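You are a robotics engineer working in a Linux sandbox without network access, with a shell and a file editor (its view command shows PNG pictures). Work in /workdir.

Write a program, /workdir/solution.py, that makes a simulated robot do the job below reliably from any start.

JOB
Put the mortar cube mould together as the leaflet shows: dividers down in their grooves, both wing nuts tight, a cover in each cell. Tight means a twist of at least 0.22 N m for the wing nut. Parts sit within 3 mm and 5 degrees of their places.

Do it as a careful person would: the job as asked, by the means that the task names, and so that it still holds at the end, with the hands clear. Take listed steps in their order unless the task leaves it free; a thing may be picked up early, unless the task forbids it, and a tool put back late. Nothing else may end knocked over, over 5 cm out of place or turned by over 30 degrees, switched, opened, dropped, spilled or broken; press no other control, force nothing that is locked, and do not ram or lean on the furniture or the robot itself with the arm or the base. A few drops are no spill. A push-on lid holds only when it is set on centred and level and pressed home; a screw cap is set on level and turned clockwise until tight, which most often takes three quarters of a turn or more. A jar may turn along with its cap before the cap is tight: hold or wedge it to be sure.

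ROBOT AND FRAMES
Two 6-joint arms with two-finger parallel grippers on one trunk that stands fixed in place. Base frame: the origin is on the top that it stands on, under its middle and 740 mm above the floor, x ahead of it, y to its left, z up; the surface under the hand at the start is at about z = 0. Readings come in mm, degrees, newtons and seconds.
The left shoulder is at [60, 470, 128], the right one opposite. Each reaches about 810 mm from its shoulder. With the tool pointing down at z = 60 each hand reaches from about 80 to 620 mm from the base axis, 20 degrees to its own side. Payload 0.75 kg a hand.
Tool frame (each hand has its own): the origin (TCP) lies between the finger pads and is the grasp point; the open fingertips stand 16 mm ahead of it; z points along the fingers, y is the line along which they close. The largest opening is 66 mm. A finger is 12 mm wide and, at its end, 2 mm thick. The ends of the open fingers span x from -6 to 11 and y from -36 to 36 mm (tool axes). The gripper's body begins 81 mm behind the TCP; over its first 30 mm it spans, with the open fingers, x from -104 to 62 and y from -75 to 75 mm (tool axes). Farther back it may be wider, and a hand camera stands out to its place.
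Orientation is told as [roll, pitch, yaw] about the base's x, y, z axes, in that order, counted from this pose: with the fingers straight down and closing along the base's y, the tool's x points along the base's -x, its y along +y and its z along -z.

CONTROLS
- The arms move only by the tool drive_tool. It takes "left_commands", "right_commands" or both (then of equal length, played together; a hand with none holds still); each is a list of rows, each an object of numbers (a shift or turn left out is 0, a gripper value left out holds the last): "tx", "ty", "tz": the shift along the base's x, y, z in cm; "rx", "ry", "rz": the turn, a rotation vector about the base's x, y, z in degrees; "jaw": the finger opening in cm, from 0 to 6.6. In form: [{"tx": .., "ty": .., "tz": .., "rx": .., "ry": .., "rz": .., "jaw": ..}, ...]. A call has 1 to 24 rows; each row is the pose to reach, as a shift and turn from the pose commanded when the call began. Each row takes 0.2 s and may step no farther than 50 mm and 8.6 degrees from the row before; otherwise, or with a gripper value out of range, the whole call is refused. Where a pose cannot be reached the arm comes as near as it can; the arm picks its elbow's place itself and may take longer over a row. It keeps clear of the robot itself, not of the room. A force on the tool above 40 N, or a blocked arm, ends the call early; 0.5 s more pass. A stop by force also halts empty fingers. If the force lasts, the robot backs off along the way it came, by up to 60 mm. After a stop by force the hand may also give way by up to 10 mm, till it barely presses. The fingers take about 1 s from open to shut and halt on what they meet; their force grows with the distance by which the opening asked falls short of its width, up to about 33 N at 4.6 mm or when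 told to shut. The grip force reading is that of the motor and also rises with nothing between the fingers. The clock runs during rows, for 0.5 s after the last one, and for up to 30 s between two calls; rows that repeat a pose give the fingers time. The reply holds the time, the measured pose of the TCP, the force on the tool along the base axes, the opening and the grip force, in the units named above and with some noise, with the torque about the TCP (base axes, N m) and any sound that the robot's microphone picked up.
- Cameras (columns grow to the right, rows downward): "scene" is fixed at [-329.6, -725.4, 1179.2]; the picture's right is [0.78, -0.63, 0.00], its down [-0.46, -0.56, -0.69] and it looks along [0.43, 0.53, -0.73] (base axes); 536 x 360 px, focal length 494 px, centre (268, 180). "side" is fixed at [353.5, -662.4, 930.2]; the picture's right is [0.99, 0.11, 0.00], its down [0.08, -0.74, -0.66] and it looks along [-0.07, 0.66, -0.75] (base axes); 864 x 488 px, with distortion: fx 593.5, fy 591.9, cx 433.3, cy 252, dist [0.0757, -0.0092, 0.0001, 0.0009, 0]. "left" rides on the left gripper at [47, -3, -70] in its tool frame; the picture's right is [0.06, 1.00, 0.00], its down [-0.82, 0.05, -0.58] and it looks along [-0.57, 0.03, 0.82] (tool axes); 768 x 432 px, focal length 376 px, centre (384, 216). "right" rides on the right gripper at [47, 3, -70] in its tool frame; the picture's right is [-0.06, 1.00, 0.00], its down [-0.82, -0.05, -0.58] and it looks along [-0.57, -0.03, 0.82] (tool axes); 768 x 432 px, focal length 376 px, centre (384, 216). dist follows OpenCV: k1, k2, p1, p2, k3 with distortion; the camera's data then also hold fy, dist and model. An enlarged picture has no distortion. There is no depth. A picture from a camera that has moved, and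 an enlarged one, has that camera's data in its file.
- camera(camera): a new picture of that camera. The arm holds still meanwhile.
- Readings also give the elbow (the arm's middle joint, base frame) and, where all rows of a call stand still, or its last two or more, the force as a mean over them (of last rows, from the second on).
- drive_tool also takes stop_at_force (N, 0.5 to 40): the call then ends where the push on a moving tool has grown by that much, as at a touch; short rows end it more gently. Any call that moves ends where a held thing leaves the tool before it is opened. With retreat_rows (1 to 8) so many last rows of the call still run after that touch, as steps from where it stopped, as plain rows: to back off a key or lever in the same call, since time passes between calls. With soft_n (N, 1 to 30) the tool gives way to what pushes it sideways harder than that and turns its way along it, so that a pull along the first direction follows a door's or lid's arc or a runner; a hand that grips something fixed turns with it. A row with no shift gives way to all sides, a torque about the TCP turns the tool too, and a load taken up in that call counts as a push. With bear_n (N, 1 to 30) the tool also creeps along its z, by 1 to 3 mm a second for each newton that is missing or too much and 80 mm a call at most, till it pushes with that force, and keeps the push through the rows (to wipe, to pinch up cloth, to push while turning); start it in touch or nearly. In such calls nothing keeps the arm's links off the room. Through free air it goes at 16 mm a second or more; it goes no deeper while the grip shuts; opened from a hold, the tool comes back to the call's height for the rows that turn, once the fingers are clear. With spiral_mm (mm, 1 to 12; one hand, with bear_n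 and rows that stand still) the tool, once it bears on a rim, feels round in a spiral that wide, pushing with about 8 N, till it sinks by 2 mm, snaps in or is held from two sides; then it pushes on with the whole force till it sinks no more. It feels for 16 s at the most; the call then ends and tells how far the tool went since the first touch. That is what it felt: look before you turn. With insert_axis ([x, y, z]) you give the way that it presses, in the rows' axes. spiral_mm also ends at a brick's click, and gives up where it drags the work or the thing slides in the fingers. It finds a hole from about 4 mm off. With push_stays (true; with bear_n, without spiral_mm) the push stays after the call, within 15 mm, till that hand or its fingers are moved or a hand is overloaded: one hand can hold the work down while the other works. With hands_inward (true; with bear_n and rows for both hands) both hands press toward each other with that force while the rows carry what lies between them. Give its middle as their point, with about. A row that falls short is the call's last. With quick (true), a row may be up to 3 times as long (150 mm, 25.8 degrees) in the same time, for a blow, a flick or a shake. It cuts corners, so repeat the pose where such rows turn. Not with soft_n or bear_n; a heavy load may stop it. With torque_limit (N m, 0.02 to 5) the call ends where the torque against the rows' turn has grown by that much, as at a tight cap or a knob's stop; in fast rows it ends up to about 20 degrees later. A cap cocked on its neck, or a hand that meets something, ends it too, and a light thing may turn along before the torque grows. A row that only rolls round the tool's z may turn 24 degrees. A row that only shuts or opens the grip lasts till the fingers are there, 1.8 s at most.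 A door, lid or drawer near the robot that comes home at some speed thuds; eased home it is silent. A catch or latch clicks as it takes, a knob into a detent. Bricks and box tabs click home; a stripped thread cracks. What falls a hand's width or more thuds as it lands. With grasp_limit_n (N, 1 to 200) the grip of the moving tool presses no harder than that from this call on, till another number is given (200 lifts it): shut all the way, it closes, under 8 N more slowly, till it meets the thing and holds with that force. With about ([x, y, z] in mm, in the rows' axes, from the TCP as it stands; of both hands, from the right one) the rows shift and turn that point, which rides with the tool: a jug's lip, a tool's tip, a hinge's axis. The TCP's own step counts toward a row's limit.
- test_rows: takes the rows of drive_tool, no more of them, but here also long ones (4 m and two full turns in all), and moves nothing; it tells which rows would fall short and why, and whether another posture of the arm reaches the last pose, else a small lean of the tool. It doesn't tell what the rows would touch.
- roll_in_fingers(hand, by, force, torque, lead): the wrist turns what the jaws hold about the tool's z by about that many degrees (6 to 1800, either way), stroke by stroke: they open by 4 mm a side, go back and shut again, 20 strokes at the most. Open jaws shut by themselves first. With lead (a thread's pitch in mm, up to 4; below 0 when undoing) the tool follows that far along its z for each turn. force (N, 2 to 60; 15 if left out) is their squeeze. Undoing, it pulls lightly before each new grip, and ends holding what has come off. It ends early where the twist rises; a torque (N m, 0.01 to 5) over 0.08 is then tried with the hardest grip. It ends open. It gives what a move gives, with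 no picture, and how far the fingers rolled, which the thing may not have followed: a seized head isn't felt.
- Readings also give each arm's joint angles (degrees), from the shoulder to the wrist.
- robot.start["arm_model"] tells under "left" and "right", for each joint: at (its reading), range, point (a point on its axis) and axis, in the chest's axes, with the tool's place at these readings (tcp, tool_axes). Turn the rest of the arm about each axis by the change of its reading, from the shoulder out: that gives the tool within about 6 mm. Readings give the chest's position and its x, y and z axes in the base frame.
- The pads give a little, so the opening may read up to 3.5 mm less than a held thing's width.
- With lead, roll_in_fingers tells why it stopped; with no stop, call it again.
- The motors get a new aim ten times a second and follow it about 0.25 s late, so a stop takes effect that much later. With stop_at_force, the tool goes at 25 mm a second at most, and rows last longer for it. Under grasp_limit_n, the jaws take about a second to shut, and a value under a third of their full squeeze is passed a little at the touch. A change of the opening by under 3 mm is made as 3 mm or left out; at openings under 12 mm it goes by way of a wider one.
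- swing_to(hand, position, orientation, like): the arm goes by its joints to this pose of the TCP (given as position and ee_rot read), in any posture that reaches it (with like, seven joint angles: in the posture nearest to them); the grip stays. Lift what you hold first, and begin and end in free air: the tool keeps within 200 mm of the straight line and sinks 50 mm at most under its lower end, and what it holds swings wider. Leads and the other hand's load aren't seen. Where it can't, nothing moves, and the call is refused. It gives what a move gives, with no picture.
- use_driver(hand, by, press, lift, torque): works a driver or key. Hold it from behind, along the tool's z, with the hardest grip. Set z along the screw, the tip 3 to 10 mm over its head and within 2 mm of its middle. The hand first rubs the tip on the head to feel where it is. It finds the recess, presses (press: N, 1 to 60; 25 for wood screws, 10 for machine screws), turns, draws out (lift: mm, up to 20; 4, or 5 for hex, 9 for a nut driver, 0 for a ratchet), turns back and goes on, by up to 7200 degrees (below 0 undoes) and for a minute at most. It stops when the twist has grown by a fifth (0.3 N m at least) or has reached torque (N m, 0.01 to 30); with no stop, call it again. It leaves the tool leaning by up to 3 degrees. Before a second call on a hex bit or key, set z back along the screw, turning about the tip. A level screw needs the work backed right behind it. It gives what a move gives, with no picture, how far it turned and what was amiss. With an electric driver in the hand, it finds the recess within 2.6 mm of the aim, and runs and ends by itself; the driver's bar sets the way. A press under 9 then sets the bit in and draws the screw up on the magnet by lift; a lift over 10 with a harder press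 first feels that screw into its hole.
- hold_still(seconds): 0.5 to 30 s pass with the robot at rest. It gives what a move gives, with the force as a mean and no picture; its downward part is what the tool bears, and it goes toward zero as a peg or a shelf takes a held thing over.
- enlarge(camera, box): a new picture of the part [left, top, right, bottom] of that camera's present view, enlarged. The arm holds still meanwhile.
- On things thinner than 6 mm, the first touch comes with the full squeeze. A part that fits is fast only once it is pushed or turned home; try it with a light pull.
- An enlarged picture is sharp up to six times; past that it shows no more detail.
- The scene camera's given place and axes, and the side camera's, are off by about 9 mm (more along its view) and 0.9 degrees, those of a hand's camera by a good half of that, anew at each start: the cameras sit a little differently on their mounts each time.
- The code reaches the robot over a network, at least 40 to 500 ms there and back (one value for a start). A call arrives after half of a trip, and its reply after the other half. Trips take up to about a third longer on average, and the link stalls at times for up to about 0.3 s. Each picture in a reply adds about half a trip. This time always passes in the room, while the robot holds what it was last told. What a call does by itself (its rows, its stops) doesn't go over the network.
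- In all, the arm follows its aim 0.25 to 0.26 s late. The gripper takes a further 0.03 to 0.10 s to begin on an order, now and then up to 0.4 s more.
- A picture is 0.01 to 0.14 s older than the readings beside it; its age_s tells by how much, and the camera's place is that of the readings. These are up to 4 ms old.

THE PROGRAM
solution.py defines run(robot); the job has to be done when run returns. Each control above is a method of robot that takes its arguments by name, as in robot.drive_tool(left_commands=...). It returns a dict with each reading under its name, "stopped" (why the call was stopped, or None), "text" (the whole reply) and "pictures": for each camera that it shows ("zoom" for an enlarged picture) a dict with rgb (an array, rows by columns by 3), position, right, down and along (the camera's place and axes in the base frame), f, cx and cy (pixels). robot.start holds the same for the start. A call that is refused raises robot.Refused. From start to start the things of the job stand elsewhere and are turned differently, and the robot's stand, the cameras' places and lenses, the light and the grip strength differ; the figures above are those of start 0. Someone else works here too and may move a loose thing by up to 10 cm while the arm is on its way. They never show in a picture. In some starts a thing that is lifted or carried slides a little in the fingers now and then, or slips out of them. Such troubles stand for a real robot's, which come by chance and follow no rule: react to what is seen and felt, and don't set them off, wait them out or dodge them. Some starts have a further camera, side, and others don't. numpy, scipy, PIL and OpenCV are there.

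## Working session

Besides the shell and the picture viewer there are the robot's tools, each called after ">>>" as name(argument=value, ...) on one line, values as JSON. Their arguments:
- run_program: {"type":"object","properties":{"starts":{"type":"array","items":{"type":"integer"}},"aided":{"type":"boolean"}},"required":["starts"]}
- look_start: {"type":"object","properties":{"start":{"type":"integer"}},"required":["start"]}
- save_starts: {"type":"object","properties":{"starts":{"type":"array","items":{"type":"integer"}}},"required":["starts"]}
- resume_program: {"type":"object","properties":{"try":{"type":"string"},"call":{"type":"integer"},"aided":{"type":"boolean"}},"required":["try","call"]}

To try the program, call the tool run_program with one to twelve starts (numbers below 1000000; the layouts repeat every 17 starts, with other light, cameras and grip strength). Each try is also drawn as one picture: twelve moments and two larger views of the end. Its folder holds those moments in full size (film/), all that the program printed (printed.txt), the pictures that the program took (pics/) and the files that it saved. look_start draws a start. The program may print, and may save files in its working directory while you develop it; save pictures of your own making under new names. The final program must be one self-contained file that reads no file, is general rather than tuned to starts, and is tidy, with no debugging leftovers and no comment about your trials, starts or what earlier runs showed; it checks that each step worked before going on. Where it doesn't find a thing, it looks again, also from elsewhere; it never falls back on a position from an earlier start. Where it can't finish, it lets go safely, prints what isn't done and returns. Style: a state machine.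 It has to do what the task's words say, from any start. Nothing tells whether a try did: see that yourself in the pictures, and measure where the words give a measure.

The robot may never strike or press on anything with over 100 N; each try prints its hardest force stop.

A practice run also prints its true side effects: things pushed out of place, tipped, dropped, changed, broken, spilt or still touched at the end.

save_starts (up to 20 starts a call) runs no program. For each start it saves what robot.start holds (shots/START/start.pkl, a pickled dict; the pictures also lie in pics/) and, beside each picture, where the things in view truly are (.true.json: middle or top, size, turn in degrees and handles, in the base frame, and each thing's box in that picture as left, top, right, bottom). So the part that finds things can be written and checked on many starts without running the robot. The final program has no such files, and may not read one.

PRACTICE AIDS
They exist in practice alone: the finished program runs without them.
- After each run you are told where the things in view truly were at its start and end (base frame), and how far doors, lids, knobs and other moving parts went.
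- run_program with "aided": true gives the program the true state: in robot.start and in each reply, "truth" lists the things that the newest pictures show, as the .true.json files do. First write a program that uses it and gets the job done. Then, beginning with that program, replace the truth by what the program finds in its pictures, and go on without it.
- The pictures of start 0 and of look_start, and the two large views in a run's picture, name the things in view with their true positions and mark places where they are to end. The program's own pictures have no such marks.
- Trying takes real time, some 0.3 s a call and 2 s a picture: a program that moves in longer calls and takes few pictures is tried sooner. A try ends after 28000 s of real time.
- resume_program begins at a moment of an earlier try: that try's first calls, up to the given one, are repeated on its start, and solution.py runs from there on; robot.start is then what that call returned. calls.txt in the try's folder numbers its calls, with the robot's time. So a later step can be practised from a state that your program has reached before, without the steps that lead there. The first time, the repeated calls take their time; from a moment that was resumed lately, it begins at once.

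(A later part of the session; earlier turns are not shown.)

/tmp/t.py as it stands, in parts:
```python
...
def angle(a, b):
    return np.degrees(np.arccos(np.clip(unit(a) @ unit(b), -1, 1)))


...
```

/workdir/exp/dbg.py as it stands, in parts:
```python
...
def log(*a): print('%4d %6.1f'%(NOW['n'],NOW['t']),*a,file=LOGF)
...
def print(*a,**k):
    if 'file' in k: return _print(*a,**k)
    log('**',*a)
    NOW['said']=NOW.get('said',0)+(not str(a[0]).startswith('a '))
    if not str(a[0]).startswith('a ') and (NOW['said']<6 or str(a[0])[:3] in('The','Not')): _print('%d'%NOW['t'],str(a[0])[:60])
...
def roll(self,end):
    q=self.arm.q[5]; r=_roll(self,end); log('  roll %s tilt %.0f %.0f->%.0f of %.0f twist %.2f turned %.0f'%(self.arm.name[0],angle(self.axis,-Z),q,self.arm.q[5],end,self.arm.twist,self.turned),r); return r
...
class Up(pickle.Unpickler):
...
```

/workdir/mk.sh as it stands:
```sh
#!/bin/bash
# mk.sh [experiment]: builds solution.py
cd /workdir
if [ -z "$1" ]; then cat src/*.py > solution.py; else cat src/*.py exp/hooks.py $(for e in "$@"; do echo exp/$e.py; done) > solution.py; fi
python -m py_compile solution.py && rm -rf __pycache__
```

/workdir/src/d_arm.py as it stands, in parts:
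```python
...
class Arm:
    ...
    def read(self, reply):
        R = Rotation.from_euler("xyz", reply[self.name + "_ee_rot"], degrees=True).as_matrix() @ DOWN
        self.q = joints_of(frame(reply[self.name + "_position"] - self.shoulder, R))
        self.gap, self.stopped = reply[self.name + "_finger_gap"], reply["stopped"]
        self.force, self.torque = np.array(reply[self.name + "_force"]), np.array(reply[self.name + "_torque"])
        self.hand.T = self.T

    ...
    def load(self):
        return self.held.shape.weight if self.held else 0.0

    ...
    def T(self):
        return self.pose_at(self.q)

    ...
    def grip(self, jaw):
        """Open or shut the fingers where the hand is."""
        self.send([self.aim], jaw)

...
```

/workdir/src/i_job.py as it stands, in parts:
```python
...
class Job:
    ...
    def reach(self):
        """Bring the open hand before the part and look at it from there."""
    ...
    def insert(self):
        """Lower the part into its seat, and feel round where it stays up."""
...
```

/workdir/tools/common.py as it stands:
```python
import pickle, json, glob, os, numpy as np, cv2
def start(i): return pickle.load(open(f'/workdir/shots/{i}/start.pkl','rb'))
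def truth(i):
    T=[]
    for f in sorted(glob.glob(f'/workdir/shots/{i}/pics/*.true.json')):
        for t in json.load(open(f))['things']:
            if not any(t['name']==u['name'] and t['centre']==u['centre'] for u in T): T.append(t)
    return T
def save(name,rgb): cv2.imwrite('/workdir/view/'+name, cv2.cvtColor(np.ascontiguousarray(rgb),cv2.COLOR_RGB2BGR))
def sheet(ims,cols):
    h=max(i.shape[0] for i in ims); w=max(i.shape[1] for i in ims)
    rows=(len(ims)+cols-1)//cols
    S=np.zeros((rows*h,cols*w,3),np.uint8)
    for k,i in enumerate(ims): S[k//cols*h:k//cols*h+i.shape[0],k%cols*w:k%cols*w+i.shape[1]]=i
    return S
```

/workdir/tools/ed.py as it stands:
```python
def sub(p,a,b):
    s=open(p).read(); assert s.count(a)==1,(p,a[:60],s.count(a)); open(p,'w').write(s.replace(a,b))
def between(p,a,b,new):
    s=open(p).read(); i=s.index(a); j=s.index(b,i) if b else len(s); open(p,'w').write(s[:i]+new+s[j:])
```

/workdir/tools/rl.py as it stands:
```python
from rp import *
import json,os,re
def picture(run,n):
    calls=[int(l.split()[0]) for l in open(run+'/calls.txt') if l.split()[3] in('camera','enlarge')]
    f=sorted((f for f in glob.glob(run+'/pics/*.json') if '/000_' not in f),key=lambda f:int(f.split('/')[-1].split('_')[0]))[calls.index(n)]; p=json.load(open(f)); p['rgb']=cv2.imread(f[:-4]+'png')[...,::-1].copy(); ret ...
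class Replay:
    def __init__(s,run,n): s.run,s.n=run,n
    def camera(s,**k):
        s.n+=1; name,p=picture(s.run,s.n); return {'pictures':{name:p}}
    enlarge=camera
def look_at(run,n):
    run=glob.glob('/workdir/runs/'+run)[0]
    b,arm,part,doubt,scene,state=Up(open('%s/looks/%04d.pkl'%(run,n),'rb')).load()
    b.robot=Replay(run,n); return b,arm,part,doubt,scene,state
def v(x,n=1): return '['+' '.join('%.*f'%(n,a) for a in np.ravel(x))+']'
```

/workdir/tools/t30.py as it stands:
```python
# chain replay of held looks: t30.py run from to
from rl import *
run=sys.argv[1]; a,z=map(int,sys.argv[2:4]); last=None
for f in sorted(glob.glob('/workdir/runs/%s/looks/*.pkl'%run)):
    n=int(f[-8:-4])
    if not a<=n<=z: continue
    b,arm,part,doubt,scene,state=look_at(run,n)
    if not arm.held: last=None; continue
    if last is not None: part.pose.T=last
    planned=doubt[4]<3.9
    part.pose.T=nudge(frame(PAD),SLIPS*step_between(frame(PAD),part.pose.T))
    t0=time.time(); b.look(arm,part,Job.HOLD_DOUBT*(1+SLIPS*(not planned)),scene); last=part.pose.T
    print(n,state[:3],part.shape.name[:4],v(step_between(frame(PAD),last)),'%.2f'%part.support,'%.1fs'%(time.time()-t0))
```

```bash
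cd /workdir; cat tools/sh.py; cat exp/hooks.py | head -50; python tools/sh.py 047 3 620 133 135 137 143 145 167
```

```text
import sys,glob,cv2,numpy as np
from common import sheet
run=sys.argv[1]; cols=int(sys.argv[2]); W=int(sys.argv[3]); ims=[]
for n in sys.argv[4:]:
    f=sorted(glob.glob('/workdir/runs/%s*/%03d_*.jpg'%(run,int(n))))[0]; im=cv2.imread(f); im=cv2.resize(im,(W,int(W*im.shape[0]/im.shape[1])),interpolation=cv2.INTER_AREA)
    cv2.putText(im,f.split('/')[-1][:-4],(4,16),0,.55,(0,255,255),1); ims.append(im)
cv2.imwrite('/workdir/view/a.png',sheet(ims,cols))
import pickle, time
np.set_printoptions(precision=2,suppress=True,linewidth=200)
KIND={'mould plate':PLATE,'mould wall':WALL,'divider':DIVIDER,'filling collar':COLLAR,'spacer':SPACER,'wing nut':NUT,'cell cover':COVER,'slotted block':RACK}
def draw(fit,view,k=1):
    im=(255*(view.rgb/255.)**0.75).astype(np.uint8); im=cv2.resize(im,None,fx=k,fy=k,interpolation=cv2.INTER_CUBIC)
    for e in fit.edges:
        if e.view is view:
            p=view.project(carry(e.body.T,e.local))[0]
            for (u,v),m in zip(p,e.matches()): cv2.circle(im,(int((u+.5)*k*16-8),int((v+.5)*k*16-8)),14,(0,255,0) if m>.4 else (255,0,0),-1,cv2.LINE_AA,4)
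    return im
def true_T(t):
    x,y,z=t['centre']
    if t['name']=='wing nut' and t['tilt']>45: return flat(x,y,t['yaw'],z)@frame(R=turn(X*90))@frame((0,0,-12))
    return flat(x,y,t['yaw'],t['foot_top_z'][0])
#HOOKS
COUNT=[0]; LOG=[]; CAMS={}
def snap(tag,fit,views=None):
    for v in views or {id(e.view):e.view for e in fit.edges}.values():
        COUNT[0]+=1; cv2.imwrite('%03d_%s.jpg'%(COUNT[0],tag),draw(fit,v)[...,::-1])
def raw(robot,cam,tag,box=None):
    r=robot.enlarge(camera=cam,box=[float(b) for b in box]) if box is not None else robot.camera(camera=cam)
    p=list(r['pictures'].values())[0]; COUNT[0]+=1; cv2.imwrite('%03d_%s.jpg'%(COUNT[0],tag),(255*(p['rgb'][...,::-1]/255.)**.75).astype(np.uint8)); return p
def peek(robot,P,tag,k=6,cam='side'):
    c=CAMS.get(cam) or CAMS.setdefault(cam,robot.camera(camera=cam)['pictures'][cam]); d=np.array(P)-c['position']; z=d@c['along']; h,w=c['rgb'].shape[:2]
    u=np.clip(c['cx']+c['f']*(d@c['right'])/z,w/k/2,w-w/k/2); v=np.clip(c['cy']+c['f']*(d@c['down'])/z,h/k/2,h-h/k/2)
    return raw(robot,cam,tag,[u-w/k/2,v-h/k/2,u+w/k/2,v+h/k/2])
def from_truth(b,robot):
    for t in robot.start['truth']:
        if t['name'] in KIND:
            s=KIND[t['name']]; b.parts.append(Part(s,true_T(t),flatly(.5,.5),np.eye(4)))
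    D=b.all(DIVIDER)
    if not b.all(RACK) and len(D)==4:
        c=np.mean([d.T[:3,3] for d in D],0); b.parts.append(Part(RACK,flat(c[0],c[1],yaw_of(D[0].T)),flatly(.5,.5)))
    b.fixtures+=[Body(LEAFLET,flat(540,100,0)),Body(block_shape((150,-1000,0),(560,-322,60)),np.eye(4)),Body(block_shape((-120,max(590,max(carry(p.T,p.shape.points)[:,1].max() for p in b.parts)+15),0),(900,900,900)),np.eye(4))]
def calibrate(b,arms=None):
    plate=b.all(PLATE)[0].T[:3,3]
    for arm in arms or b.arms:
        f=b.find_camera(arm); print(arm.name,'mount',step_between(arm.mount.prior,arm.mount.T),arm.mount.doubt,np.array(f.support()))
        side=np.array([330,380,0.]) if arm.side>0 else np.array([350,-200,0.])
        for point,roll,dist,tilt in ((side,0,330,0),((plate+side)/2,-50,330,0),(plate,0,300,0),(plate,70,280,20),(side,140,280,0),(plate,-70,260,20),(side,-130,260,0)):
            T=b.gaze(arm,point,roll,dist,tilt)
            if arm.room(arm.joints(T))<0: print('skip'); continue
            b.travel(arm,T); t=time.time(); before=arm.T; f=b.look(arm,rounds=4)
            print(arm.name,'miss',step_between(T,before),'fix',step_between(before,arm.T),np.array(f.support()),'%.1fs'%(time.time()-t))
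        b.park(arm)
SHAPES={s.name:s for s in KIND.values()}
def state(b):
    return dict(arms=[(a.calibration.errors,a.calibration.spread,a.calibration.sightings,a.mount.T,a.aim,a.jaw) for a in b.arms],over=b.overhead.T,
      parts=[(p.shape.name,p.T,p.rest,p.fitted) for p in b.parts])
def restore(b,s):
```

View /workdir/view/a.png

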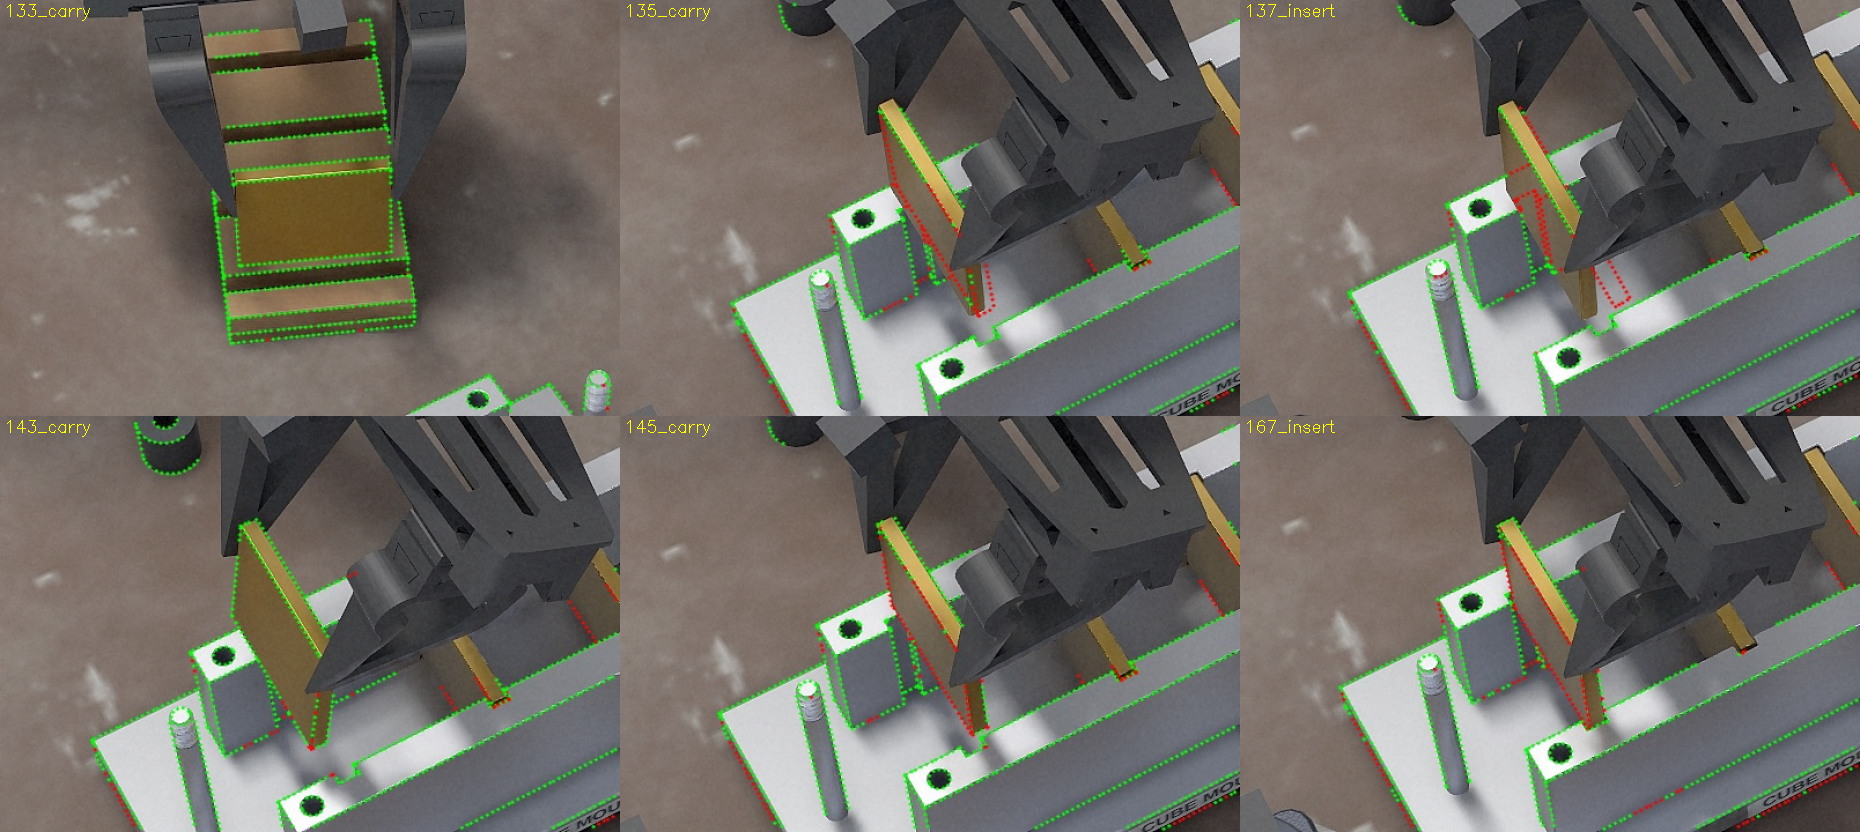

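```bash
cd /workdir; cat src/c_vision.py
```

```text
# ---------------------------------------------------------------- fitting shapes to pictures


class Pose:
    """A rigid transform that a fit may change; sigma is its doubt in its own axes (mm, degrees)."""

    def __init__(self, T, sigma):
        self.expect(T, sigma)

    def expect(self, T, sigma):
        self.T, self.prior = T.copy(), T.copy()
        sigma = np.asarray(sigma, float)
        self.sigma = np.repeat(sigma, 3) if len(sigma) == 2 else sigma
        self.spread = np.diag(self.sigma ** 2)

    @property
    def doubt(self):
        return np.sqrt(np.diag(self.spread))


def flatly(shift, twist):
    """The doubt of a thing that stands on something level."""
    return np.array([shift, shift, 0, 0, 0, twist])


def chained(chain):
    T = np.eye(4)
    for link in chain:
        T = T @ (link.T if isinstance(link, Pose) else link)
    return T


class Body:
    """A shape at the end of a chain of transforms."""

    def __init__(self, shape, *chain):
        self.shape, self.chain = shape, chain

    @property
    def T(self):
        return chained(self.chain)

    @property
    def middle(self):
        return carry(self.T, self.shape.middle)

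    def distance(self, other):
        return min(a.shape.distance(carry(inv(a.T) @ b.T, b.shape.skin)) for a, b in ((self, other), (other, self)))


def paints(rgb):
    """How much each colour looks like each kind of surface, from 0 to 1."""
    r, g, b = np.moveaxis(np.asarray(rgb, np.float32) + 3, -1, 0)
    warm, yellow, blue = np.log(r / g), np.log(g / b), np.log(b / r)

    def above(value, limit, width):
        return np.clip((value - limit) / width + 0.5, 0, 1)

    return {
        "orange": above(warm, 0.36, 0.16),
        "brass": np.maximum(above(yellow, 0.55, 0.3) * above(-warm, -0.52, 0.2), above(g, 200, 40)),
        "wood": above(-blue, 0.3, 0.2) * above(-warm, -0.55, 0.2),
        "blue": above(blue, 0.3, 0.2),
        "grey": above(-np.abs(blue), -0.45, 0.2),
        "dark": above(-np.abs(blue), -0.3, 0.2) * above(-g, -130, 60),
        "white": above(-np.abs(blue), -0.45, 0.2) * above(g, 90, 40),
    }


class View:
    """One picture, the chain that leads to its camera, and what stands in it."""

    def __init__(self, picture, *chain):
        rgb = picture["rgb"]
        self.f, self.centre = picture["f"], np.array([picture["cx"], picture["cy"]]) - 0.5
        if np.any(picture.get("dist", 0)):
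            lens = np.array([[self.f, 0, self.centre[0]], [0, picture.get("fy", self.f), self.centre[1]], [0, 0, 1]])
            plain = lens.copy()
            plain[1, 1] = self.f
            rgb = cv2.undistort(rgb, lens, np.asarray(picture["dist"], float), None, plain)
        self.rgb, self.chain = rgb, chain
        self.size = np.array(rgb.shape[1::-1])
        self.bodies, self.screens = [], []
        self._levels = {}

    @property
    def T(self):
        return chained(self.chain)

    def level(self, step):
        """The picture, smoothed for reading it at steps of so many pixels."""
        if step not in self._levels:
            self._levels[step] = cv2.GaussianBlur(self.rgb.astype(np.float32), (0, 0), 0.6 * step)
        return self._levels[step]

    def project(self, points):
        local = carry(inv(self.T), points)
        depth = np.maximum(local[..., 2], 1e-3)
        return self.centre + self.f * local[..., :2] / depth[..., None], depth

    def inside(self, pixels, margin=2):
        return np.all((pixels > margin) & (pixels < self.size - 1 - margin), -1)

    def hidden(self, points, paint=None):
        """Which points lie behind something, or behind something of this paint."""
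        eye, hidden = self.T[:3, 3], np.zeros(len(points), bool)
        for body in self.bodies + self.screens:
            if paint in (None, body.shape.paint):
                back = inv(body.T)
                hidden |= body.shape.hides(carry(back, points), carry(back, eye))
        return hidden

    def read(self, pixels, step=1):
        pixels = pixels.astype(np.float32)
        return cv2.remap(self.level(step), pixels[..., 0], pixels[..., 1], cv2.INTER_LINEAR,
                         borderMode=cv2.BORDER_REPLICATE)


def camera_frame(picture):
    R = np.array([picture["right"], picture["down"], picture["along"]], float).T
    u, _, v = np.linalg.svd(R)
    return frame(picture["position"], u @ v)


class Edges:
    """The edge samples of one body that one view should show, and what it shows near them."""

    PEAKS = 4

    def __init__(self, view, body, spacing=5.0):
        self.view, self.body = view, body
        T, camera = body.T, view.T
        eye = carry(inv(T), camera[:3, 3])
        s, run = body.shape.edges_for(eye)
        ray = unit(eye - s[:, 0])
        front = np.einsum("nkj,nj->nk", s[:, 2:4], ray) > 0.03
        pixels, depth = view.project(carry(T, s[:, 0]))
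        tangent = view.project(carry(T, s[:, 0] + 0.1 * s[:, 1]))[0] - pixels
        keep = front.any(1) & (depth > 15) & view.inside(pixels) & (norm(np.cross(s[:, 1], ray), axis=1) > 0.2)
        stride = norm(np.diff(pixels, axis=0, prepend=pixels[:1]), axis=1).clip(0, spacing)
        keep &= np.diff(np.floor(np.cumsum(stride) / spacing + 1e-6), prepend=-1) > 0
        index = np.flatnonzero(keep)
        if len(index):
            lifted = s[index, 0] + 0.15 * unit(s[index, 2] + s[index, 3]) + 0.6 * ray[index]
            index = index[~view.hidden(carry(T, lifted))]
        self.index, self.local, self.run = index, s[index, 0], run[index]
        self.pixels, self.scale = pixels[index], view.f / depth[index]
        self.across = unit(np.cross(s[index, 1], ray[index])) @ T[:3, :3].T
        self.tangent = unit(tangent[index])
        self.normal = self.tangent[:, ::-1] * [-1, 1]
        reach = [np.sum((view.project(carry(T, self.local + 0.1 * s[index, k]))[0] - self.pixels) * self.normal, 1)
                 for k in (4, 5)]
        self.painted = [np.any([front[index, k] & (side * reach[k] > 0) for k in (0, 1)], 0) for side in (-1, 1)]

    def __len__(self):
        return len(self.index)

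    def offsets(self):
        """How far each sample has moved across its edge since it was laid out, in pixels."""
        return np.sum((self.view.project(carry(self.body.T, self.local))[0] - self.pixels) * self.normal, 1)

    def slopes(self, columns, count):
        """Change of those offsets with each free number of the poses."""
        points, camera = carry(self.body.T, self.local), self.view.T
        local = carry(inv(camera), points)
        g = np.c_[self.normal, -np.sum(self.normal * local[:, :2], 1) / local[:, 2]]
        g = (g * (self.view.f / local[:, 2:])) @ camera[:3, :3].T
        J = np.zeros((len(self), count))
        for chain, sign in ((self.body.chain, 1), (self.view.chain, -1)):
            for k, link in enumerate(chain):
                if isinstance(link, Pose) and link in columns:
                    W = chained(chain[:k + 1])
                    block = np.c_[g @ W[:3, :3], np.radians(np.cross(points - W[:3, 3], g) @ W[:3, :3])]
                    J[:, columns[link]] += sign * block[:, link.sigma > 0]
        return J

    def search(self, reach):
        """Find the colour steps within reach pixels across each sample."""
        self.step = step = int(np.clip(2 ** np.ceil(np.log2(max(reach / 24, 1))), 1, 8))
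        half = int(reach / step) + 4
        across = np.arange(-half, half + 1) * step
        line = self.pixels[:, None] + across[:, None] * self.normal[:, None]
        colour = np.mean([self.view.read(line + t * step * self.tangent[:, None], step) for t in (-1.6, 0, 1.6)], 0)
        level = np.sqrt(colour + 10)
        change = np.zeros(colour.shape[:2])
        change[:, 1:-1] = norm(level[:, 2:] - level[:, :-2], axis=2)
        change[~self.view.inside(line, 0)] = 0
        strength = change ** 2 / (change ** 2 + 0.6 ** 2)
        paint = paints(colour)[self.body.shape.paint]
        for side, painted in zip((2, -2), self.painted):
            strength[painted] *= 0.15 + 0.85 * np.roll(paint[painted], side, 1)
        left, right = np.roll(change, 1, 1), np.roll(change, -1, 1)
        strength[(change <= left) | (change < right) | (change < 0.15)] = 0
        strength[:, :2] = strength[:, -2:] = 0
        place = across + step * 0.5 * (right - left) / np.maximum(2 * change - left - right, 1e-6)
        best = np.argsort(-strength * (1 - 0.3 * np.abs(across) / across[-1]), 1)[:, :self.PEAKS]
        self.strength = np.take_along_axis(strength, best, 1)
        self.found = np.where(self.strength > 0, np.take_along_axis(place, best, 1), 1e3)
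        self.tolerance = np.hypot(0.7 * step, 0.2 * self.scale)
        shared = np.bincount(self.run)[self.run]
        self.weight = 1 / ((0.4 * step) ** 2 + shared * ((0.2 * step) ** 2 + (0.08 * self.scale) ** 2))

    def matches(self):
        """For each sample, from 0 to 1, how well the picture shows an edge where it now lies."""
        miss = (self.found - self.offsets()[:, None]) / (1.5 * self.tolerance[:, None])
        return (np.minimum(self.strength * 1.6, 1) * np.exp(-0.5 * miss ** 2)).max(1)

    def faint(self):
        """Which samples have the same paint on both sides, so that they may well not show."""
        camera, faint = self.view.T, np.ones(len(self), bool)
        for side in (-1, 1):
            beside = self.pixels + side * self.normal * (1 + self.scale[:, None])
            rays = np.c_[(beside - self.view.centre) / self.view.f, np.ones(len(self))]
            faint &= self.view.hidden(carry(camera, rays * (self.view.f / self.scale[:, None] + 80)), self.body.shape.paint)
        return faint


class Fit:
    """Moves the given poses till the edges of the views' bodies lie on the pictures' edges."""

    random = np.random.default_rng(0)

    def __init__(self, views, poses, rounds=3, spacing=5.0, reach=90):
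        self.columns, self.count = {}, 0
        for pose in poses:
            free = int(np.sum(pose.sigma > 0))
            self.columns[pose] = slice(self.count, self.count + free)
            self.count += free
        self.sigma = np.concatenate([p.sigma[p.sigma > 0] for p in poses] + [[]])
        spread = np.diag(self.sigma ** 2)
        for k in range(rounds):
            self.edges = [e for v in views for b in v.bodies if len(e := Edges(v, b, spacing))]
            if not self.edges:
                return
            J = [e.slopes(self.columns, self.count) for e in self.edges]
            doubts = [np.sqrt(np.einsum("ij,ij->i", j @ spread, j)) for j in J]
            for e, doubt in zip(self.edges, doubts):
                e.search(np.clip(2.5 * np.percentile(doubt, 80) + 0.6 * e.scale.mean(), 5, reach))
            if self.count:
                covariance = self._solve(np.vstack(J), np.concatenate(doubts), spread, 24 if k == 0 else 6)
                spread = 0.02 * spread + 9 * covariance
        for pose, columns in self.columns.items():
            pose.spread = np.zeros((6, 6))
            pose.spread[np.ix_(pose.sigma > 0, pose.sigma > 0)] = covariance[columns, columns]

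    def _solve(self, J, doubt, spread, tries):
        found, strength, tolerance, weight = (
            np.concatenate([getattr(e, name) for e in self.edges])
            for name in ("found", "strength", "tolerance", "weight"))
        away = np.concatenate([step_between(p.prior, p.T)[p.sigma > 0] for p in self.columns])
        prior = self.sigma ** -2
        worth = 0.25 * np.sqrt(np.minimum(weight * tolerance ** 2, 1))

        def likeness(steps, width):
            miss = (found - (steps @ J.T)[..., None]) / width[:, None]
            return strength * np.exp(-0.5 * np.minimum(miss * miss, 60))

        def score(steps, width):
            return 4 * likeness(steps, width).max(-1) @ worth - 0.5 * (away + steps) ** 2 @ prior

        def improve(steps, width):
            like = likeness(steps, width)
            total = like.sum(-1)
            aim = (like * found).sum(-1) / np.maximum(total, 1e-12)
            w = weight * (tolerance / width) ** 2 * total / (total + 0.25)
            H = np.array([(J.T * row) @ J for row in w]) + np.diag(prior)
            return np.linalg.solve(H, ((w * aim) @ J - prior * away)[..., None])[..., 0], H

        root = np.linalg.cholesky(spread + 1e-12 * np.eye(self.count))
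        draws = self.random.standard_normal((12 * tries, self.count)) @ root.T
        draws = draws[np.argsort(-score(draws, np.hypot(tolerance, 0.3 * doubt)))[:tries]]
        steps = np.vstack([np.zeros(self.count), draws])
        for part in (0.5, 0.35, 0.25, 0.17, 0.11, 0.07, 0.04, 0.02):
            steps = improve(steps, np.hypot(tolerance, part * doubt))[0]
        steps = np.vstack([np.zeros(self.count), steps])
        steps = steps[np.argsort(-score(steps, 1.5 * tolerance))[:3]]
        for part in (1.5, 1.2, 1, 1, 1):
            steps, H = improve(steps, part * tolerance)
        best = np.argmax(score(steps, tolerance))
        for pose, columns in self.columns.items():
            step = np.zeros(6)
            step[pose.sigma > 0] = steps[best, columns]
            pose.T = nudge(pose.T, step)
        return np.linalg.inv(H[best])

    def support(self, bodies=None):
        """The share of the edges, of all bodies or of these, that the pictures confirm, and their length in mm."""
        chosen = [e for e in self.edges if bodies is None or e.body in bodies]
        if not chosen:
            return 0.0, 0.0
        length, match, faint = np.concatenate([(5 / e.scale, e.matches(), e.faint()) for e in chosen], 1)
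        return float(np.average(match, weights=1 - 0.7 * faint * (1 - match))), float(length.sum())

    def weakest(self, bodies):
        """That share for the edges that pin the first body along one of its axes, for the axis where it is least."""
        chosen = [e for e in self.edges if e.body in bodies]
        if not chosen:
            return 0.0
        match, faint = np.concatenate([(e.matches(), e.faint()) for e in chosen], 1)
        weights = (np.vstack([e.across for e in chosen]) @ bodies[0].T[:3, :3]).T ** 2 * (1 - 0.7 * faint * (1 - match))
        return float(np.min((weights @ match + 5 * self.support(bodies)[0]) / (weights.sum(1) + 5)))
```

```bash
cd /workdir; python tools/sh.py 047 3 620 132 134 136 142 144 166
```

```text
(no output)
```

View /workdir/view/a.png

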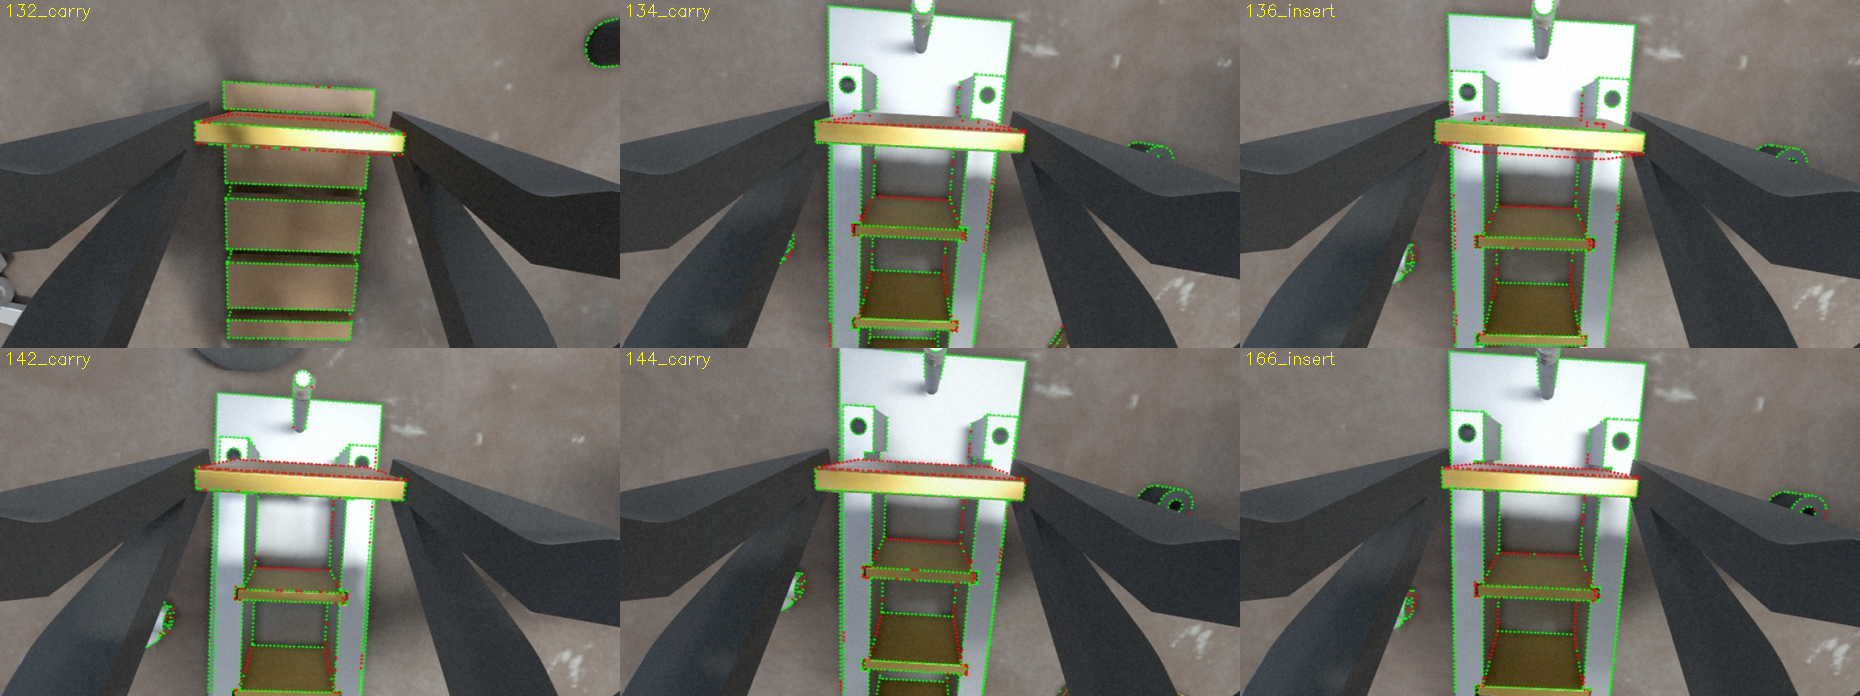

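```bash
cd /workdir; python - <<'E'
import sys; sys.path.insert(0,'tools')
from ed import *
p='src/c_vision.py'
sub(p,'''        front = np.einsum("nkj,nj->nk", s[:, 2:4], ray) > 0.03
''','''        facing = np.einsum("nkj,nj->nk", s[:, 2:4], ray)
''')
sub(p,'keep = front.any(1) &','keep = (facing.max(1) > 0.03) &')
sub(p,'''        self.painted = [np.any([front[index, k] & (side * reach[k] > 0) for k in (0, 1)], 0) for side in (-1, 1)]
''','''        own_colour = np.interp(facing[index], self.GRAZING, (0, 0.85)).T
        self.painted = [np.max(own_colour * (side * np.array(reach) > 0), 0)[:, None] for side in (-1, 1)]
''')
sub(p,'''            strength[painted] *= 0.15 + 0.85 * np.roll(paint[painted], side, 1)''','''            strength *= 1 - painted * (1 - np.roll(paint, side, 1))''')
sub(p,'''    """The edge samples of one body that one view should show, and what it shows near them."""

    PEAKS = 4
''','''    """The edge samples of one body that one view should show, and what it shows near them.

    A face should have its body's paint, unless it is seen so flatly that it mirrors what is around it.
    """

    PEAKS, GRAZING = 4, (0.2, 0.55)
''')
E
grep -n painted src/*.py; ./mk.sh dbg; cd tools; export OMP_NUM_THREADS=1; python t30.py 047_start150 380 545
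```

```text
src/c_vision.py:158:        self.painted = [np.max(own_colour * (side * np.array(reach) > 0), 0)[:, None] for side in (-1, 1)]
src/c_vision.py:195:        for side, painted in zip((2, -2), self.painted):
src/c_vision.py:196:            strength *= 1 - painted * (1 - np.roll(paint, side, 1))
385 car divi [-0.7 0.0 0.9 -0.1 -0.3 0.2] 0.78 0.4s
389 car divi [-0.8 0.1 1.6 -1.2 -0.4 -0.2] 0.82 0.6s
393 ins divi [-0.9 0.1 1.6 -1.3 -0.3 -0.1] 0.83 0.6s
397 car divi [-0.9 0.1 1.6 -1.2 -0.3 -0.1] 0.83 0.6s
401 car divi [-0.9 0.2 1.5 -1.0 -0.4 0.1] 0.82 0.6s
405 car divi [-0.9 0.2 1.5 -1.0 -0.4 0.1] 0.83 0.6s
409 car divi [-0.8 0.1 1.7 -1.1 -0.5 -0.3] 0.85 0.7s
413 ins divi [-0.9 0.1 1.7 -0.7 -0.4 -0.1] 0.83 0.7s
418 ins divi [-1.0 0.1 1.7 -0.3 -0.4 0.2] 0.83 0.7s
421 ins divi [-1.0 0.1 1.5 0.1 -0.4 0.3] 0.82 0.6s
425 car divi [-0.9 0.1 1.6 -0.9 -0.4 0.0] 0.83 0.6s
429 car divi [-0.8 0.2 1.5 -0.9 -0.5 0.2] 0.82 0.7s
433 ins divi [-0.8 0.2 1.6 -1.1 -0.5 0.1] 0.84 0.7s
439 ins divi [-0.9 0.2 1.5 -1.1 -0.4 0.0] 0.85 0.6s
443 car divi [-3.4 0.2 6.9 -1.1 -2.5 -0.2] 0.82 0.6s
447 car divi [-3.5 0.1 7.0 -1.2 -2.4 -0.3] 0.81 0.7s
451 ins divi [-3.4 0.1 7.0 -0.9 -2.5 -0.3] 0.80 0.7s
456 ins divi [-3.5 0.1 7.1 -0.4 -2.3 -0.0] 0.80 0.7s
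460 car divi [-3.4 0.2 6.8 -2.1 -2.3 -0.6] 0.79 0.6s
464 car divi [-3.3 0.1 7.0 -1.1 -2.6 -0.3] 0.82 0.6s
468 car divi [-3.4 0.1 7.1 -1.3 -2.5 -0.3] 0.81 0.7s
472 ins divi [-3.5 0.1 7.1 -1.2 -2.5 -0.3] 0.81 0.7s
478 ins divi [-3.5 0.1 7.1 -1.1 -2.4 -0.3] 0.81 0.7s
484 ins divi [-3.4 0.1 7.0 -1.0 -2.5 -0.3] 0.82 0.7s
490 ins divi [-3.5 0.1 7.0 -1.2 -2.4 -0.3] 0.81 0.7s
495 ins divi [-3.5 0.1 7.0 -0.3 -2.3 0.1] 0.82 0.7s
498 ins divi [-3.5 0.1 7.0 -0.5 -2.3 0.0] 0.82 0.7s
501 ins divi [-3.5 0.1 7.0 -0.4 -2.3 0.0] 0.81 0.7s
505 ins divi [-3.5 0.2 7.0 -1.1 -2.5 -0.2] 0.82 0.6s
510 ins divi [-3.5 0.1 7.1 -0.6 -2.4 -0.1] 0.79 0.6s
513 ins divi [-3.7 0.1 7.1 -0.2 -2.3 0.0] 0.82 0.6s
516 ins divi [-3.7 0.1 7.1 -1.3 -4.8 -0.9] 0.74 0.6s
519 ins divi [-3.6 0.1 6.9 -1.1 -5.1 -0.8] 0.75 0.6s
523 ins divi [-3.5 0.1 7.1 -0.7 -5.1 -0.5] 0.77 0.6s
529 ins divi [-3.3 0.1 7.0 -1.0 -5.1 -0.5] 0.79 0.7s
534 ins divi [-3.3 0.1 7.2 -0.3 -4.8 -0.1] 0.78 0.7s
537 ins divi [-3.4 0.1 7.0 -0.6 -5.1 -0.5] 0.75 0.6s
540 ins divi [-3.5 0.1 7.0 -0.8 -5.2 -0.5] 0.76 0.6s
543 ins divi [-3.5 0.1 7.0 -0.5 -5.3 -0.4] 0.72 0.5s
```

```bash
cd /workdir/tools; export OMP_NUM_THREADS=1; python t30.py 046_start122 100 400 | awk '{printf "%s %s %s %s %s %s %s %s %s | ", $1,$3,$4,$5,$6,$7,$8,$9,$10} NR%3==0{print ""}'; cd ..; python tools/sh.py 047 3 620 279 280 281 282 283 284
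```

```text
103 wall [-0.3 -0.2 0.4 0.1 -0.2 -0.0] 0.88 | 108 wall [-0.3 -0.2 0.4 0.1 -0.2 -0.0] 0.86 | 111 wall [-0.2 -0.2 0.4 0.2 -0.3 -0.1] 0.86 | 
134 wall [-0.5 0.1 -0.6 0.1 -0.1 0.2] 0.94 | 139 wall [-0.7 0.1 -0.4 -0.0 0.1 -0.0] 0.90 | 143 wall [-0.8 0.1 -0.4 0.2 0.1 0.1] 0.90 | 
148 wall [-0.7 0.0 -0.4 0.0 0.1 0.1] 0.87 | 151 wall [-0.7 0.1 -0.5 -0.4 0.5 -0.0] 0.88 | 171 divi [-0.4 0.3 -0.2 -0.8 1.0 0.0] 0.72 | 
175 divi [-0.3 0.3 -0.2 -1.1 0.5 -0.4] 0.86 | 179 divi [-0.2 0.3 -0.2 -1.1 0.5 -0.4] 0.86 | 185 divi [-0.3 0.3 -0.1 -1.1 0.5 -0.5] 0.86 | 
190 divi [-0.2 0.3 -0.2 -1.0 0.6 -0.5] 0.88 | 193 divi [-0.3 0.4 0.0 -1.1 0.6 -0.3] 0.89 | 196 divi [-0.2 0.4 -0.1 -1.3 1.0 -0.2] 0.89 | 
199 divi [-0.5 0.4 0.3 -1.1 0.4 0.2] 0.87 | 202 divi [-0.3 -0.2 -0.2 -0.1 1.1 -0.2] 0.87 | 221 divi [1.3 0.3 0.7 -0.9 0.7 -0.3] 0.66 | 
226 divi [1.2 0.2 1.1 -0.8 0.6 -0.3] 0.89 | 230 divi [1.1 0.2 1.0 -0.8 0.6 -0.2] 0.88 | 235 divi [1.0 0.2 1.3 -0.7 0.7 -0.3] 0.89 | 
238 divi [0.9 0.2 1.3 -0.8 0.8 -0.1] 0.90 | 241 divi [1.0 0.2 1.3 -0.8 1.1 -0.0] 0.91 | 244 divi [1.2 0.2 1.2 -0.8 0.8 -0.3] 0.88 | 
247 divi [0.8 0.3 1.2 -1.3 1.7 -0.2] 0.86 | 265 divi [0.9 0.4 0.7 -1.0 0.3 -0.3] 0.71 | 271 divi [1.3 -0.2 0.2 0.4 -0.3 -0.4] 0.84 | 
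275 divi [1.2 -0.3 0.5 0.8 -0.2 -0.3] 0.86 | 280 divi [1.1 -0.5 0.7 1.1 -0.2 -0.3] 0.86 | 283 divi [1.1 -0.4 0.5 0.8 0.8 -0.1] 0.86 | 
286 divi [1.4 -0.2 -0.0 0.1 1.2 -0.3] 0.86 | 289 divi [1.3 -0.3 0.6 0.8 0.1 -0.4] 0.84 | 314 divi [0.6 0.6 0.8 -1.2 -0.5 -0.3] 0.77 | 
320 divi [1.0 0.1 0.8 -0.1 0.8 0.0] 0.81 | 324 divi [0.8 0.4 1.1 -0.8 0.8 -0.3] 0.79 | 329 divi [0.7 0.3 1.2 -0.5 0.4 -0.3] 0.82 | 
332 divi [0.6 0.2 1.2 -0.3 0.2 -0.2] 0.81 | 336 divi [0.9 0.4 1.2 -0.7 1.0 -0.5] 0.83 | 342 divi [0.5 0.7 0.6 -1.5 -0.3 -0.3] 0.83 | 
378 divi [-5.4 0.1 6.3 -0.1 -0.8 -0.2] 0.95 | 383 divi [-5.5 0.1 6.5 0.2 1.3 -0.2] 0.82 | 
```

View /workdir/view/a.png

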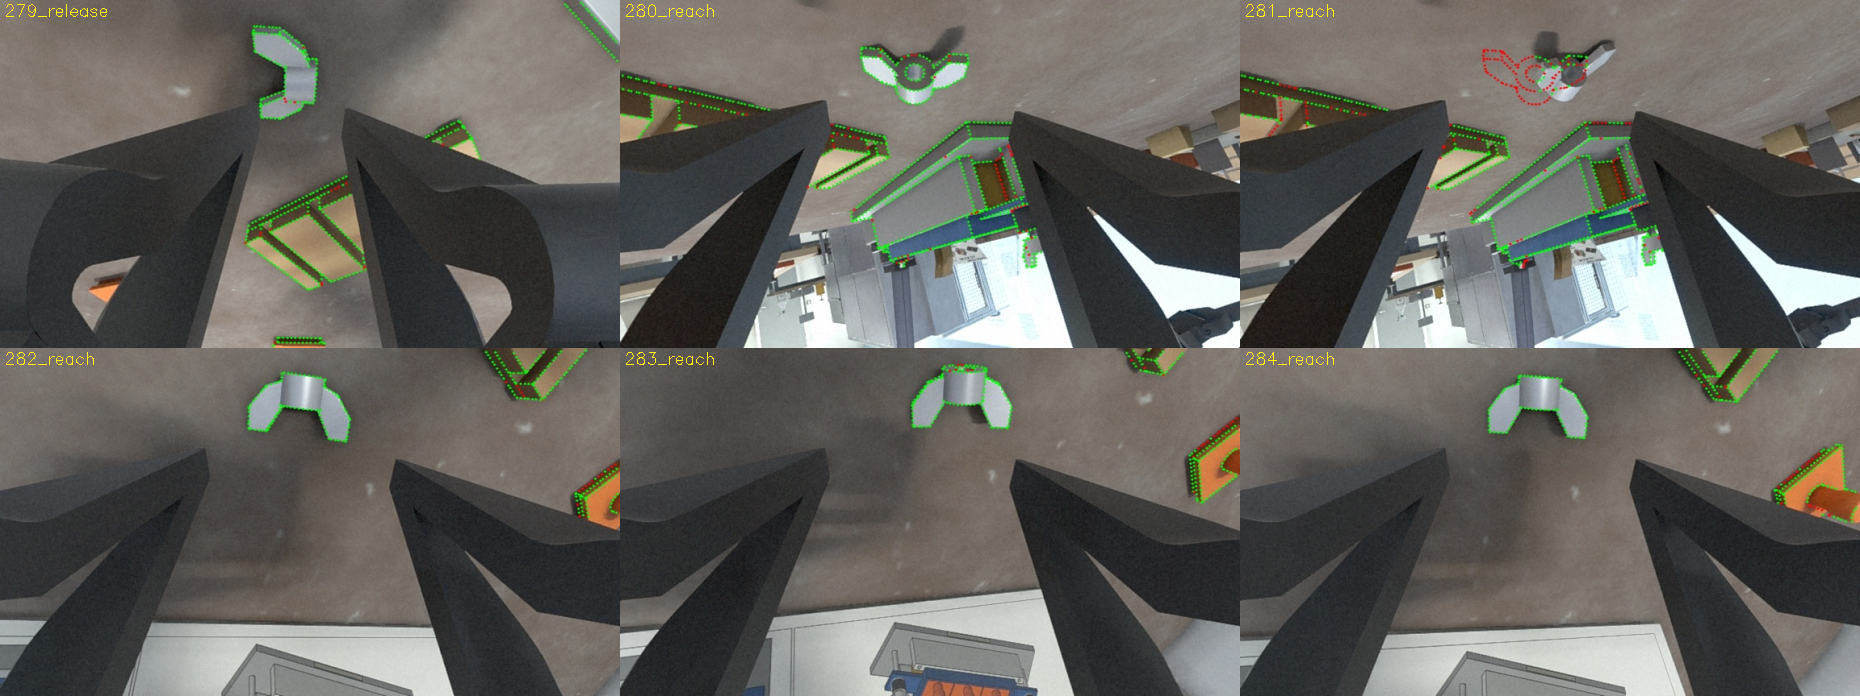

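```bash
cd /workdir/tools; cat > t33.py <<'E'
from rl import *
for d in sorted(glob.glob('/workdir/runs/04[567]*')):
    L=open(d+'/log.txt').read().split('\n')
    ch=sorted(glob.glob(d+'/job_*_c*.pkl'))
    for i,l in enumerate(L):
        if l.endswith('GRASP') and 'wing nut' in L[i-1]:
            n=int(l.split()[0]); nxt=next(x for x in L[i+1:] if 'CARRY' in x or '**' in x); m=int(nxt.split()[0])
            f=[c for c in ch if int(c.split('_')[-2])>=m][0]
            j=Up(open(f,'rb')).load(); mv=j.move
            lk=sorted(glob.glob(d+'/looks/*.pkl')); lk=[x for x in lk if int(x[-8:-4])<n][-1]
            b,arm,part,*_=Up(open(lk,'rb')).load()
            H=part.T@mv.grip.coming
            print(d[-12:],n,'OK  ' if 'CARRY' in nxt else 'MISS','w%d'%mv.grip.width,'open',mv.grip.opening,'rise %.1f'%mv.rise,'nut z-axis %.0f roll %.0f'%(angle(part.T[:3,2],Z),90-angle(part.T[:3,0],Z)),'tilt %.0f'%angle(H[:3,2],-Z),'vs nut axis %.0f'%angle(H[:3,2],-part.T[:3,2]), 'q3 %.0f'%arm.q[2])
E
OMP_NUM_THREADS=1 python t33.py; sed -n '/^NUT/,/^$/p' ../src/b_parts.py; grep -n "LEANING\|FALLEN" ../src/b_parts.py; sed -n '/def finger_skin/,/^$/p' ../src/*.py
```

```text
045_start102 532 OK   w44 open 58 rise 0.0 nut z-axis 90 roll 1 tilt 30 vs nut axis 60 q3 108
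045_start102 568 OK   w13 open 27 rise 0.0 nut z-axis 90 roll 1 tilt 21 vs nut axis 90 q3 102
045_start102 589 OK   w44 open 58 rise 7.9 nut z-axis 90 roll -17 tilt 43 vs nut axis 50 q3 125
046_start120 510 MISS w44 open 58 rise 0.0 nut z-axis 90 roll -1 tilt 20 vs nut axis 70 q3 61
046_start120 532 OK   w44 open 58 rise 0.0 nut z-axis 90 roll 0 tilt 0 vs nut axis 90 q3 111
046_start120 562 OK   w44 open 58 rise 5.6 nut z-axis 90 roll 15 tilt 18 vs nut axis 80 q3 134
046_start120 588 OK   w44 open 58 rise 0.0 nut z-axis 0 roll 0 tilt 0 vs nut axis 0 q3 88
046_start120 622 OK   w44 open 58 rise 1.7 nut z-axis 120 roll 1 tilt 1 vs nut axis 120 q3 77
046_start120 657 MISS w44 open 58 rise 5.8 nut z-axis 90 roll -13 tilt 42 vs nut axis 50 q3 110
046_start120 676 OK   w44 open 58 rise 2.8 nut z-axis 119 roll 0 tilt 39 vs nut axis 80 q3 92
046_start120 702 OK   w44 open 58 rise 0.0 nut z-axis 0 roll 0 tilt 20 vs nut axis 20 q3 94
046_start122 620 OK   w44 open 58 rise 0.0 nut z-axis 90 roll 0 tilt 0 vs nut axis 90 q3 43
046_start122 647 OK   w44 open 58 rise 0.0 nut z-axis 0 roll 0 tilt 0 vs nut axis 0 q3 99
046_start122 681 OK   w44 open 58 rise 0.0 nut z-axis 90 roll 1 tilt 10 vs nut axis 100 q3 59
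046_start122 736 MISS w44 open 58 rise 2.3 nut z-axis 119 roll 0 tilt 19 vs nut axis 100 q3 140
046_start122 757 MISS w44 open 58 rise 2.5 nut z-axis 119 roll 0 tilt 19 vs nut axis 100 q3 140
046_start122 781 MISS w44 open 58 rise 2.3 nut z-axis 119 roll 0 tilt 19 vs nut axis 100 q3 139
046_start122 801 MISS w44 open 58 rise 2.5 nut z-axis 119 roll 0 tilt 19 vs nut axis 100 q3 141
046_start122 823 OK   w44 open 58 rise 2.3 nut z-axis 119 roll 0 tilt 19 vs nut axis 100 q3 141
046_start122 847 OK   w44 open 58 rise 8.1 nut z-axis 90 roll 18 tilt 35 vs nut axis 60 q3 126
046_start123 520 OK   w44 open 58 rise 0.0 nut z-axis 90 roll 0 tilt 20 vs nut axis 70 q3 76
046_start123 543 OK   w44 open 58 rise 0.0 nut z-axis 0 roll 0 tilt 10 vs nut axis 10 q3 128
046_start123 583 OK   w13 open 27 rise 0.0 nut z-axis 90 roll 1 tilt 9 vs nut axis 90 q3 91
046_start123 609 OK   w44 open 58 rise 7.3 nut z-axis 90 roll 17 tilt 34 vs nut axis 60 q3 93
046_start124 534 OK   w44 open 58 rise 0.0 nut z-axis 90 roll 0 tilt 0 vs nut axis 90 q3 93
046_start124 559 OK   w44 open 58 rise 0.0 nut z-axis 0 roll 0 tilt 10 vs nut axis 10 q3 106
046_start124 592 OK   w13 open 27 rise 0.0 nut z-axis 90 roll -1 tilt 21 vs nut axis 90 q3 68
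046_start124 621 OK   w44 open 58 rise 8.2 nut z-axis 90 roll 18 tilt 43 vs nut axis 50 q3 112
046_start128 676 MISS w44 open 58 rise 0.0 nut z-axis 90 roll -0 tilt 50 vs nut axis 40 q3 147
046_start128 695 OK   w13 open 27 rise 0.0 nut z-axis 90 roll 15 tilt 5 vs nut axis 90 q3 98
046_start128 720 OK   w44 open 58 rise 7.4 nut z-axis 90 roll 17 tilt 34 vs nut axis 60 q3 110
046_start128 756 OK   w44 open 58 rise 2.3 nut z-axis 90 roll 0 tilt 20 vs nut axis 110 q3 82
046_start128 792 OK   w44 open 58 rise 3.1 nut z-axis 119 roll 0 tilt 49 vs nut axis 70 q3 139
046_start128 817 OK   w44 open 58 rise 0.0 nut z-axis 0 roll 0 tilt 10 vs nut axis 10 q3 98
046_start134 566 OK   w44 open 58 rise 0.0 nut z-axis 90 roll 1 tilt 1 vs nut axis 90 q3 106
046_start134 592 OK   w44 open 58 rise 0.0 nut z-axis 0 roll 0 tilt 10 vs nut axis 10 q3 111
046_start134 630 OK   w44 open 58 rise 0.0 nut z-axis 90 roll 0 tilt 20 vs nut axis 110 q3 126
046_start134 659 OK   w44 open 58 rise 6.7 nut z-axis 90 roll 15 tilt 42 vs nut axis 50 q3 109
047_start150 710 OK   w44 open 58 rise 0.0 nut z-axis 90 roll 1 tilt 40 vs nut axis 50 q3 117
047_start150 736 OK   w44 open 58 rise 0.0 nut z-axis 90 roll 0 tilt 40 vs nut axis 50 q3 131
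047_start150 780 OK   w13 open 27 rise 4.4 nut z-axis 119 roll 0 tilt 26 vs nut axis 119 q3 58
047_start150 808 MISS w44 open 58 rise 7.5 nut z-axis 90 roll -16 tilt 43 vs nut axis 50 q3 79
047_start150 832 MISS w44 open 58 rise 5.6 nut z-axis 90 roll 15 tilt 18 vs nut axis 80 q3 51
047_start150 857 OK   w44 open 58 rise 6.0 nut z-axis 90 roll 18 tilt 21 vs nut axis 80 q3 54
047_start150 888 OK   w44 open 58 rise 0.0 nut z-axis 0 roll 0 tilt 30 vs nut axis 30 q3 87
047_start150 914 OK   w44 open 58 rise 0.0 nut z-axis 0 roll 0 tilt 30 vs nut axis 30 q3 105
047_start150 941 OK   w44 open 58 rise 0.0 nut z-axis 0 roll 0 tilt 30 vs nut axis 30 q3 105
047_start150 968 OK   w44 open 58 rise 0.0 nut z-axis 0 roll 0 tilt 30 vs nut axis 30 q3 105
047_start150 997 OK   w44 open 58 rise 0.0 nut z-axis 0 roll 0 tilt 30 vs nut axis 30 q3 105
047_start150 1021 OK   w44 open 58 rise 0.0 nut z-axis 0 roll 0 tilt 30 vs nut axis 30 q3 115
189:FALLEN = {WALL: lying(WALL, [90], QUARTERS), DIVIDER: lying(DIVIDER, [90], QUARTERS),
193:LEANING = {COVER: lying(COVER, (20, 40), QUARTERS), NUT: lying(NUT, (20, 33), (0, 180))}
197:    return LAID_OUT[shape] + FALLEN.get(shape, [])
def finger_skin(gap):
    return np.vstack([shape.skin + Y * side * gap / 2 for side, shape in FINGERS.items()])
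```

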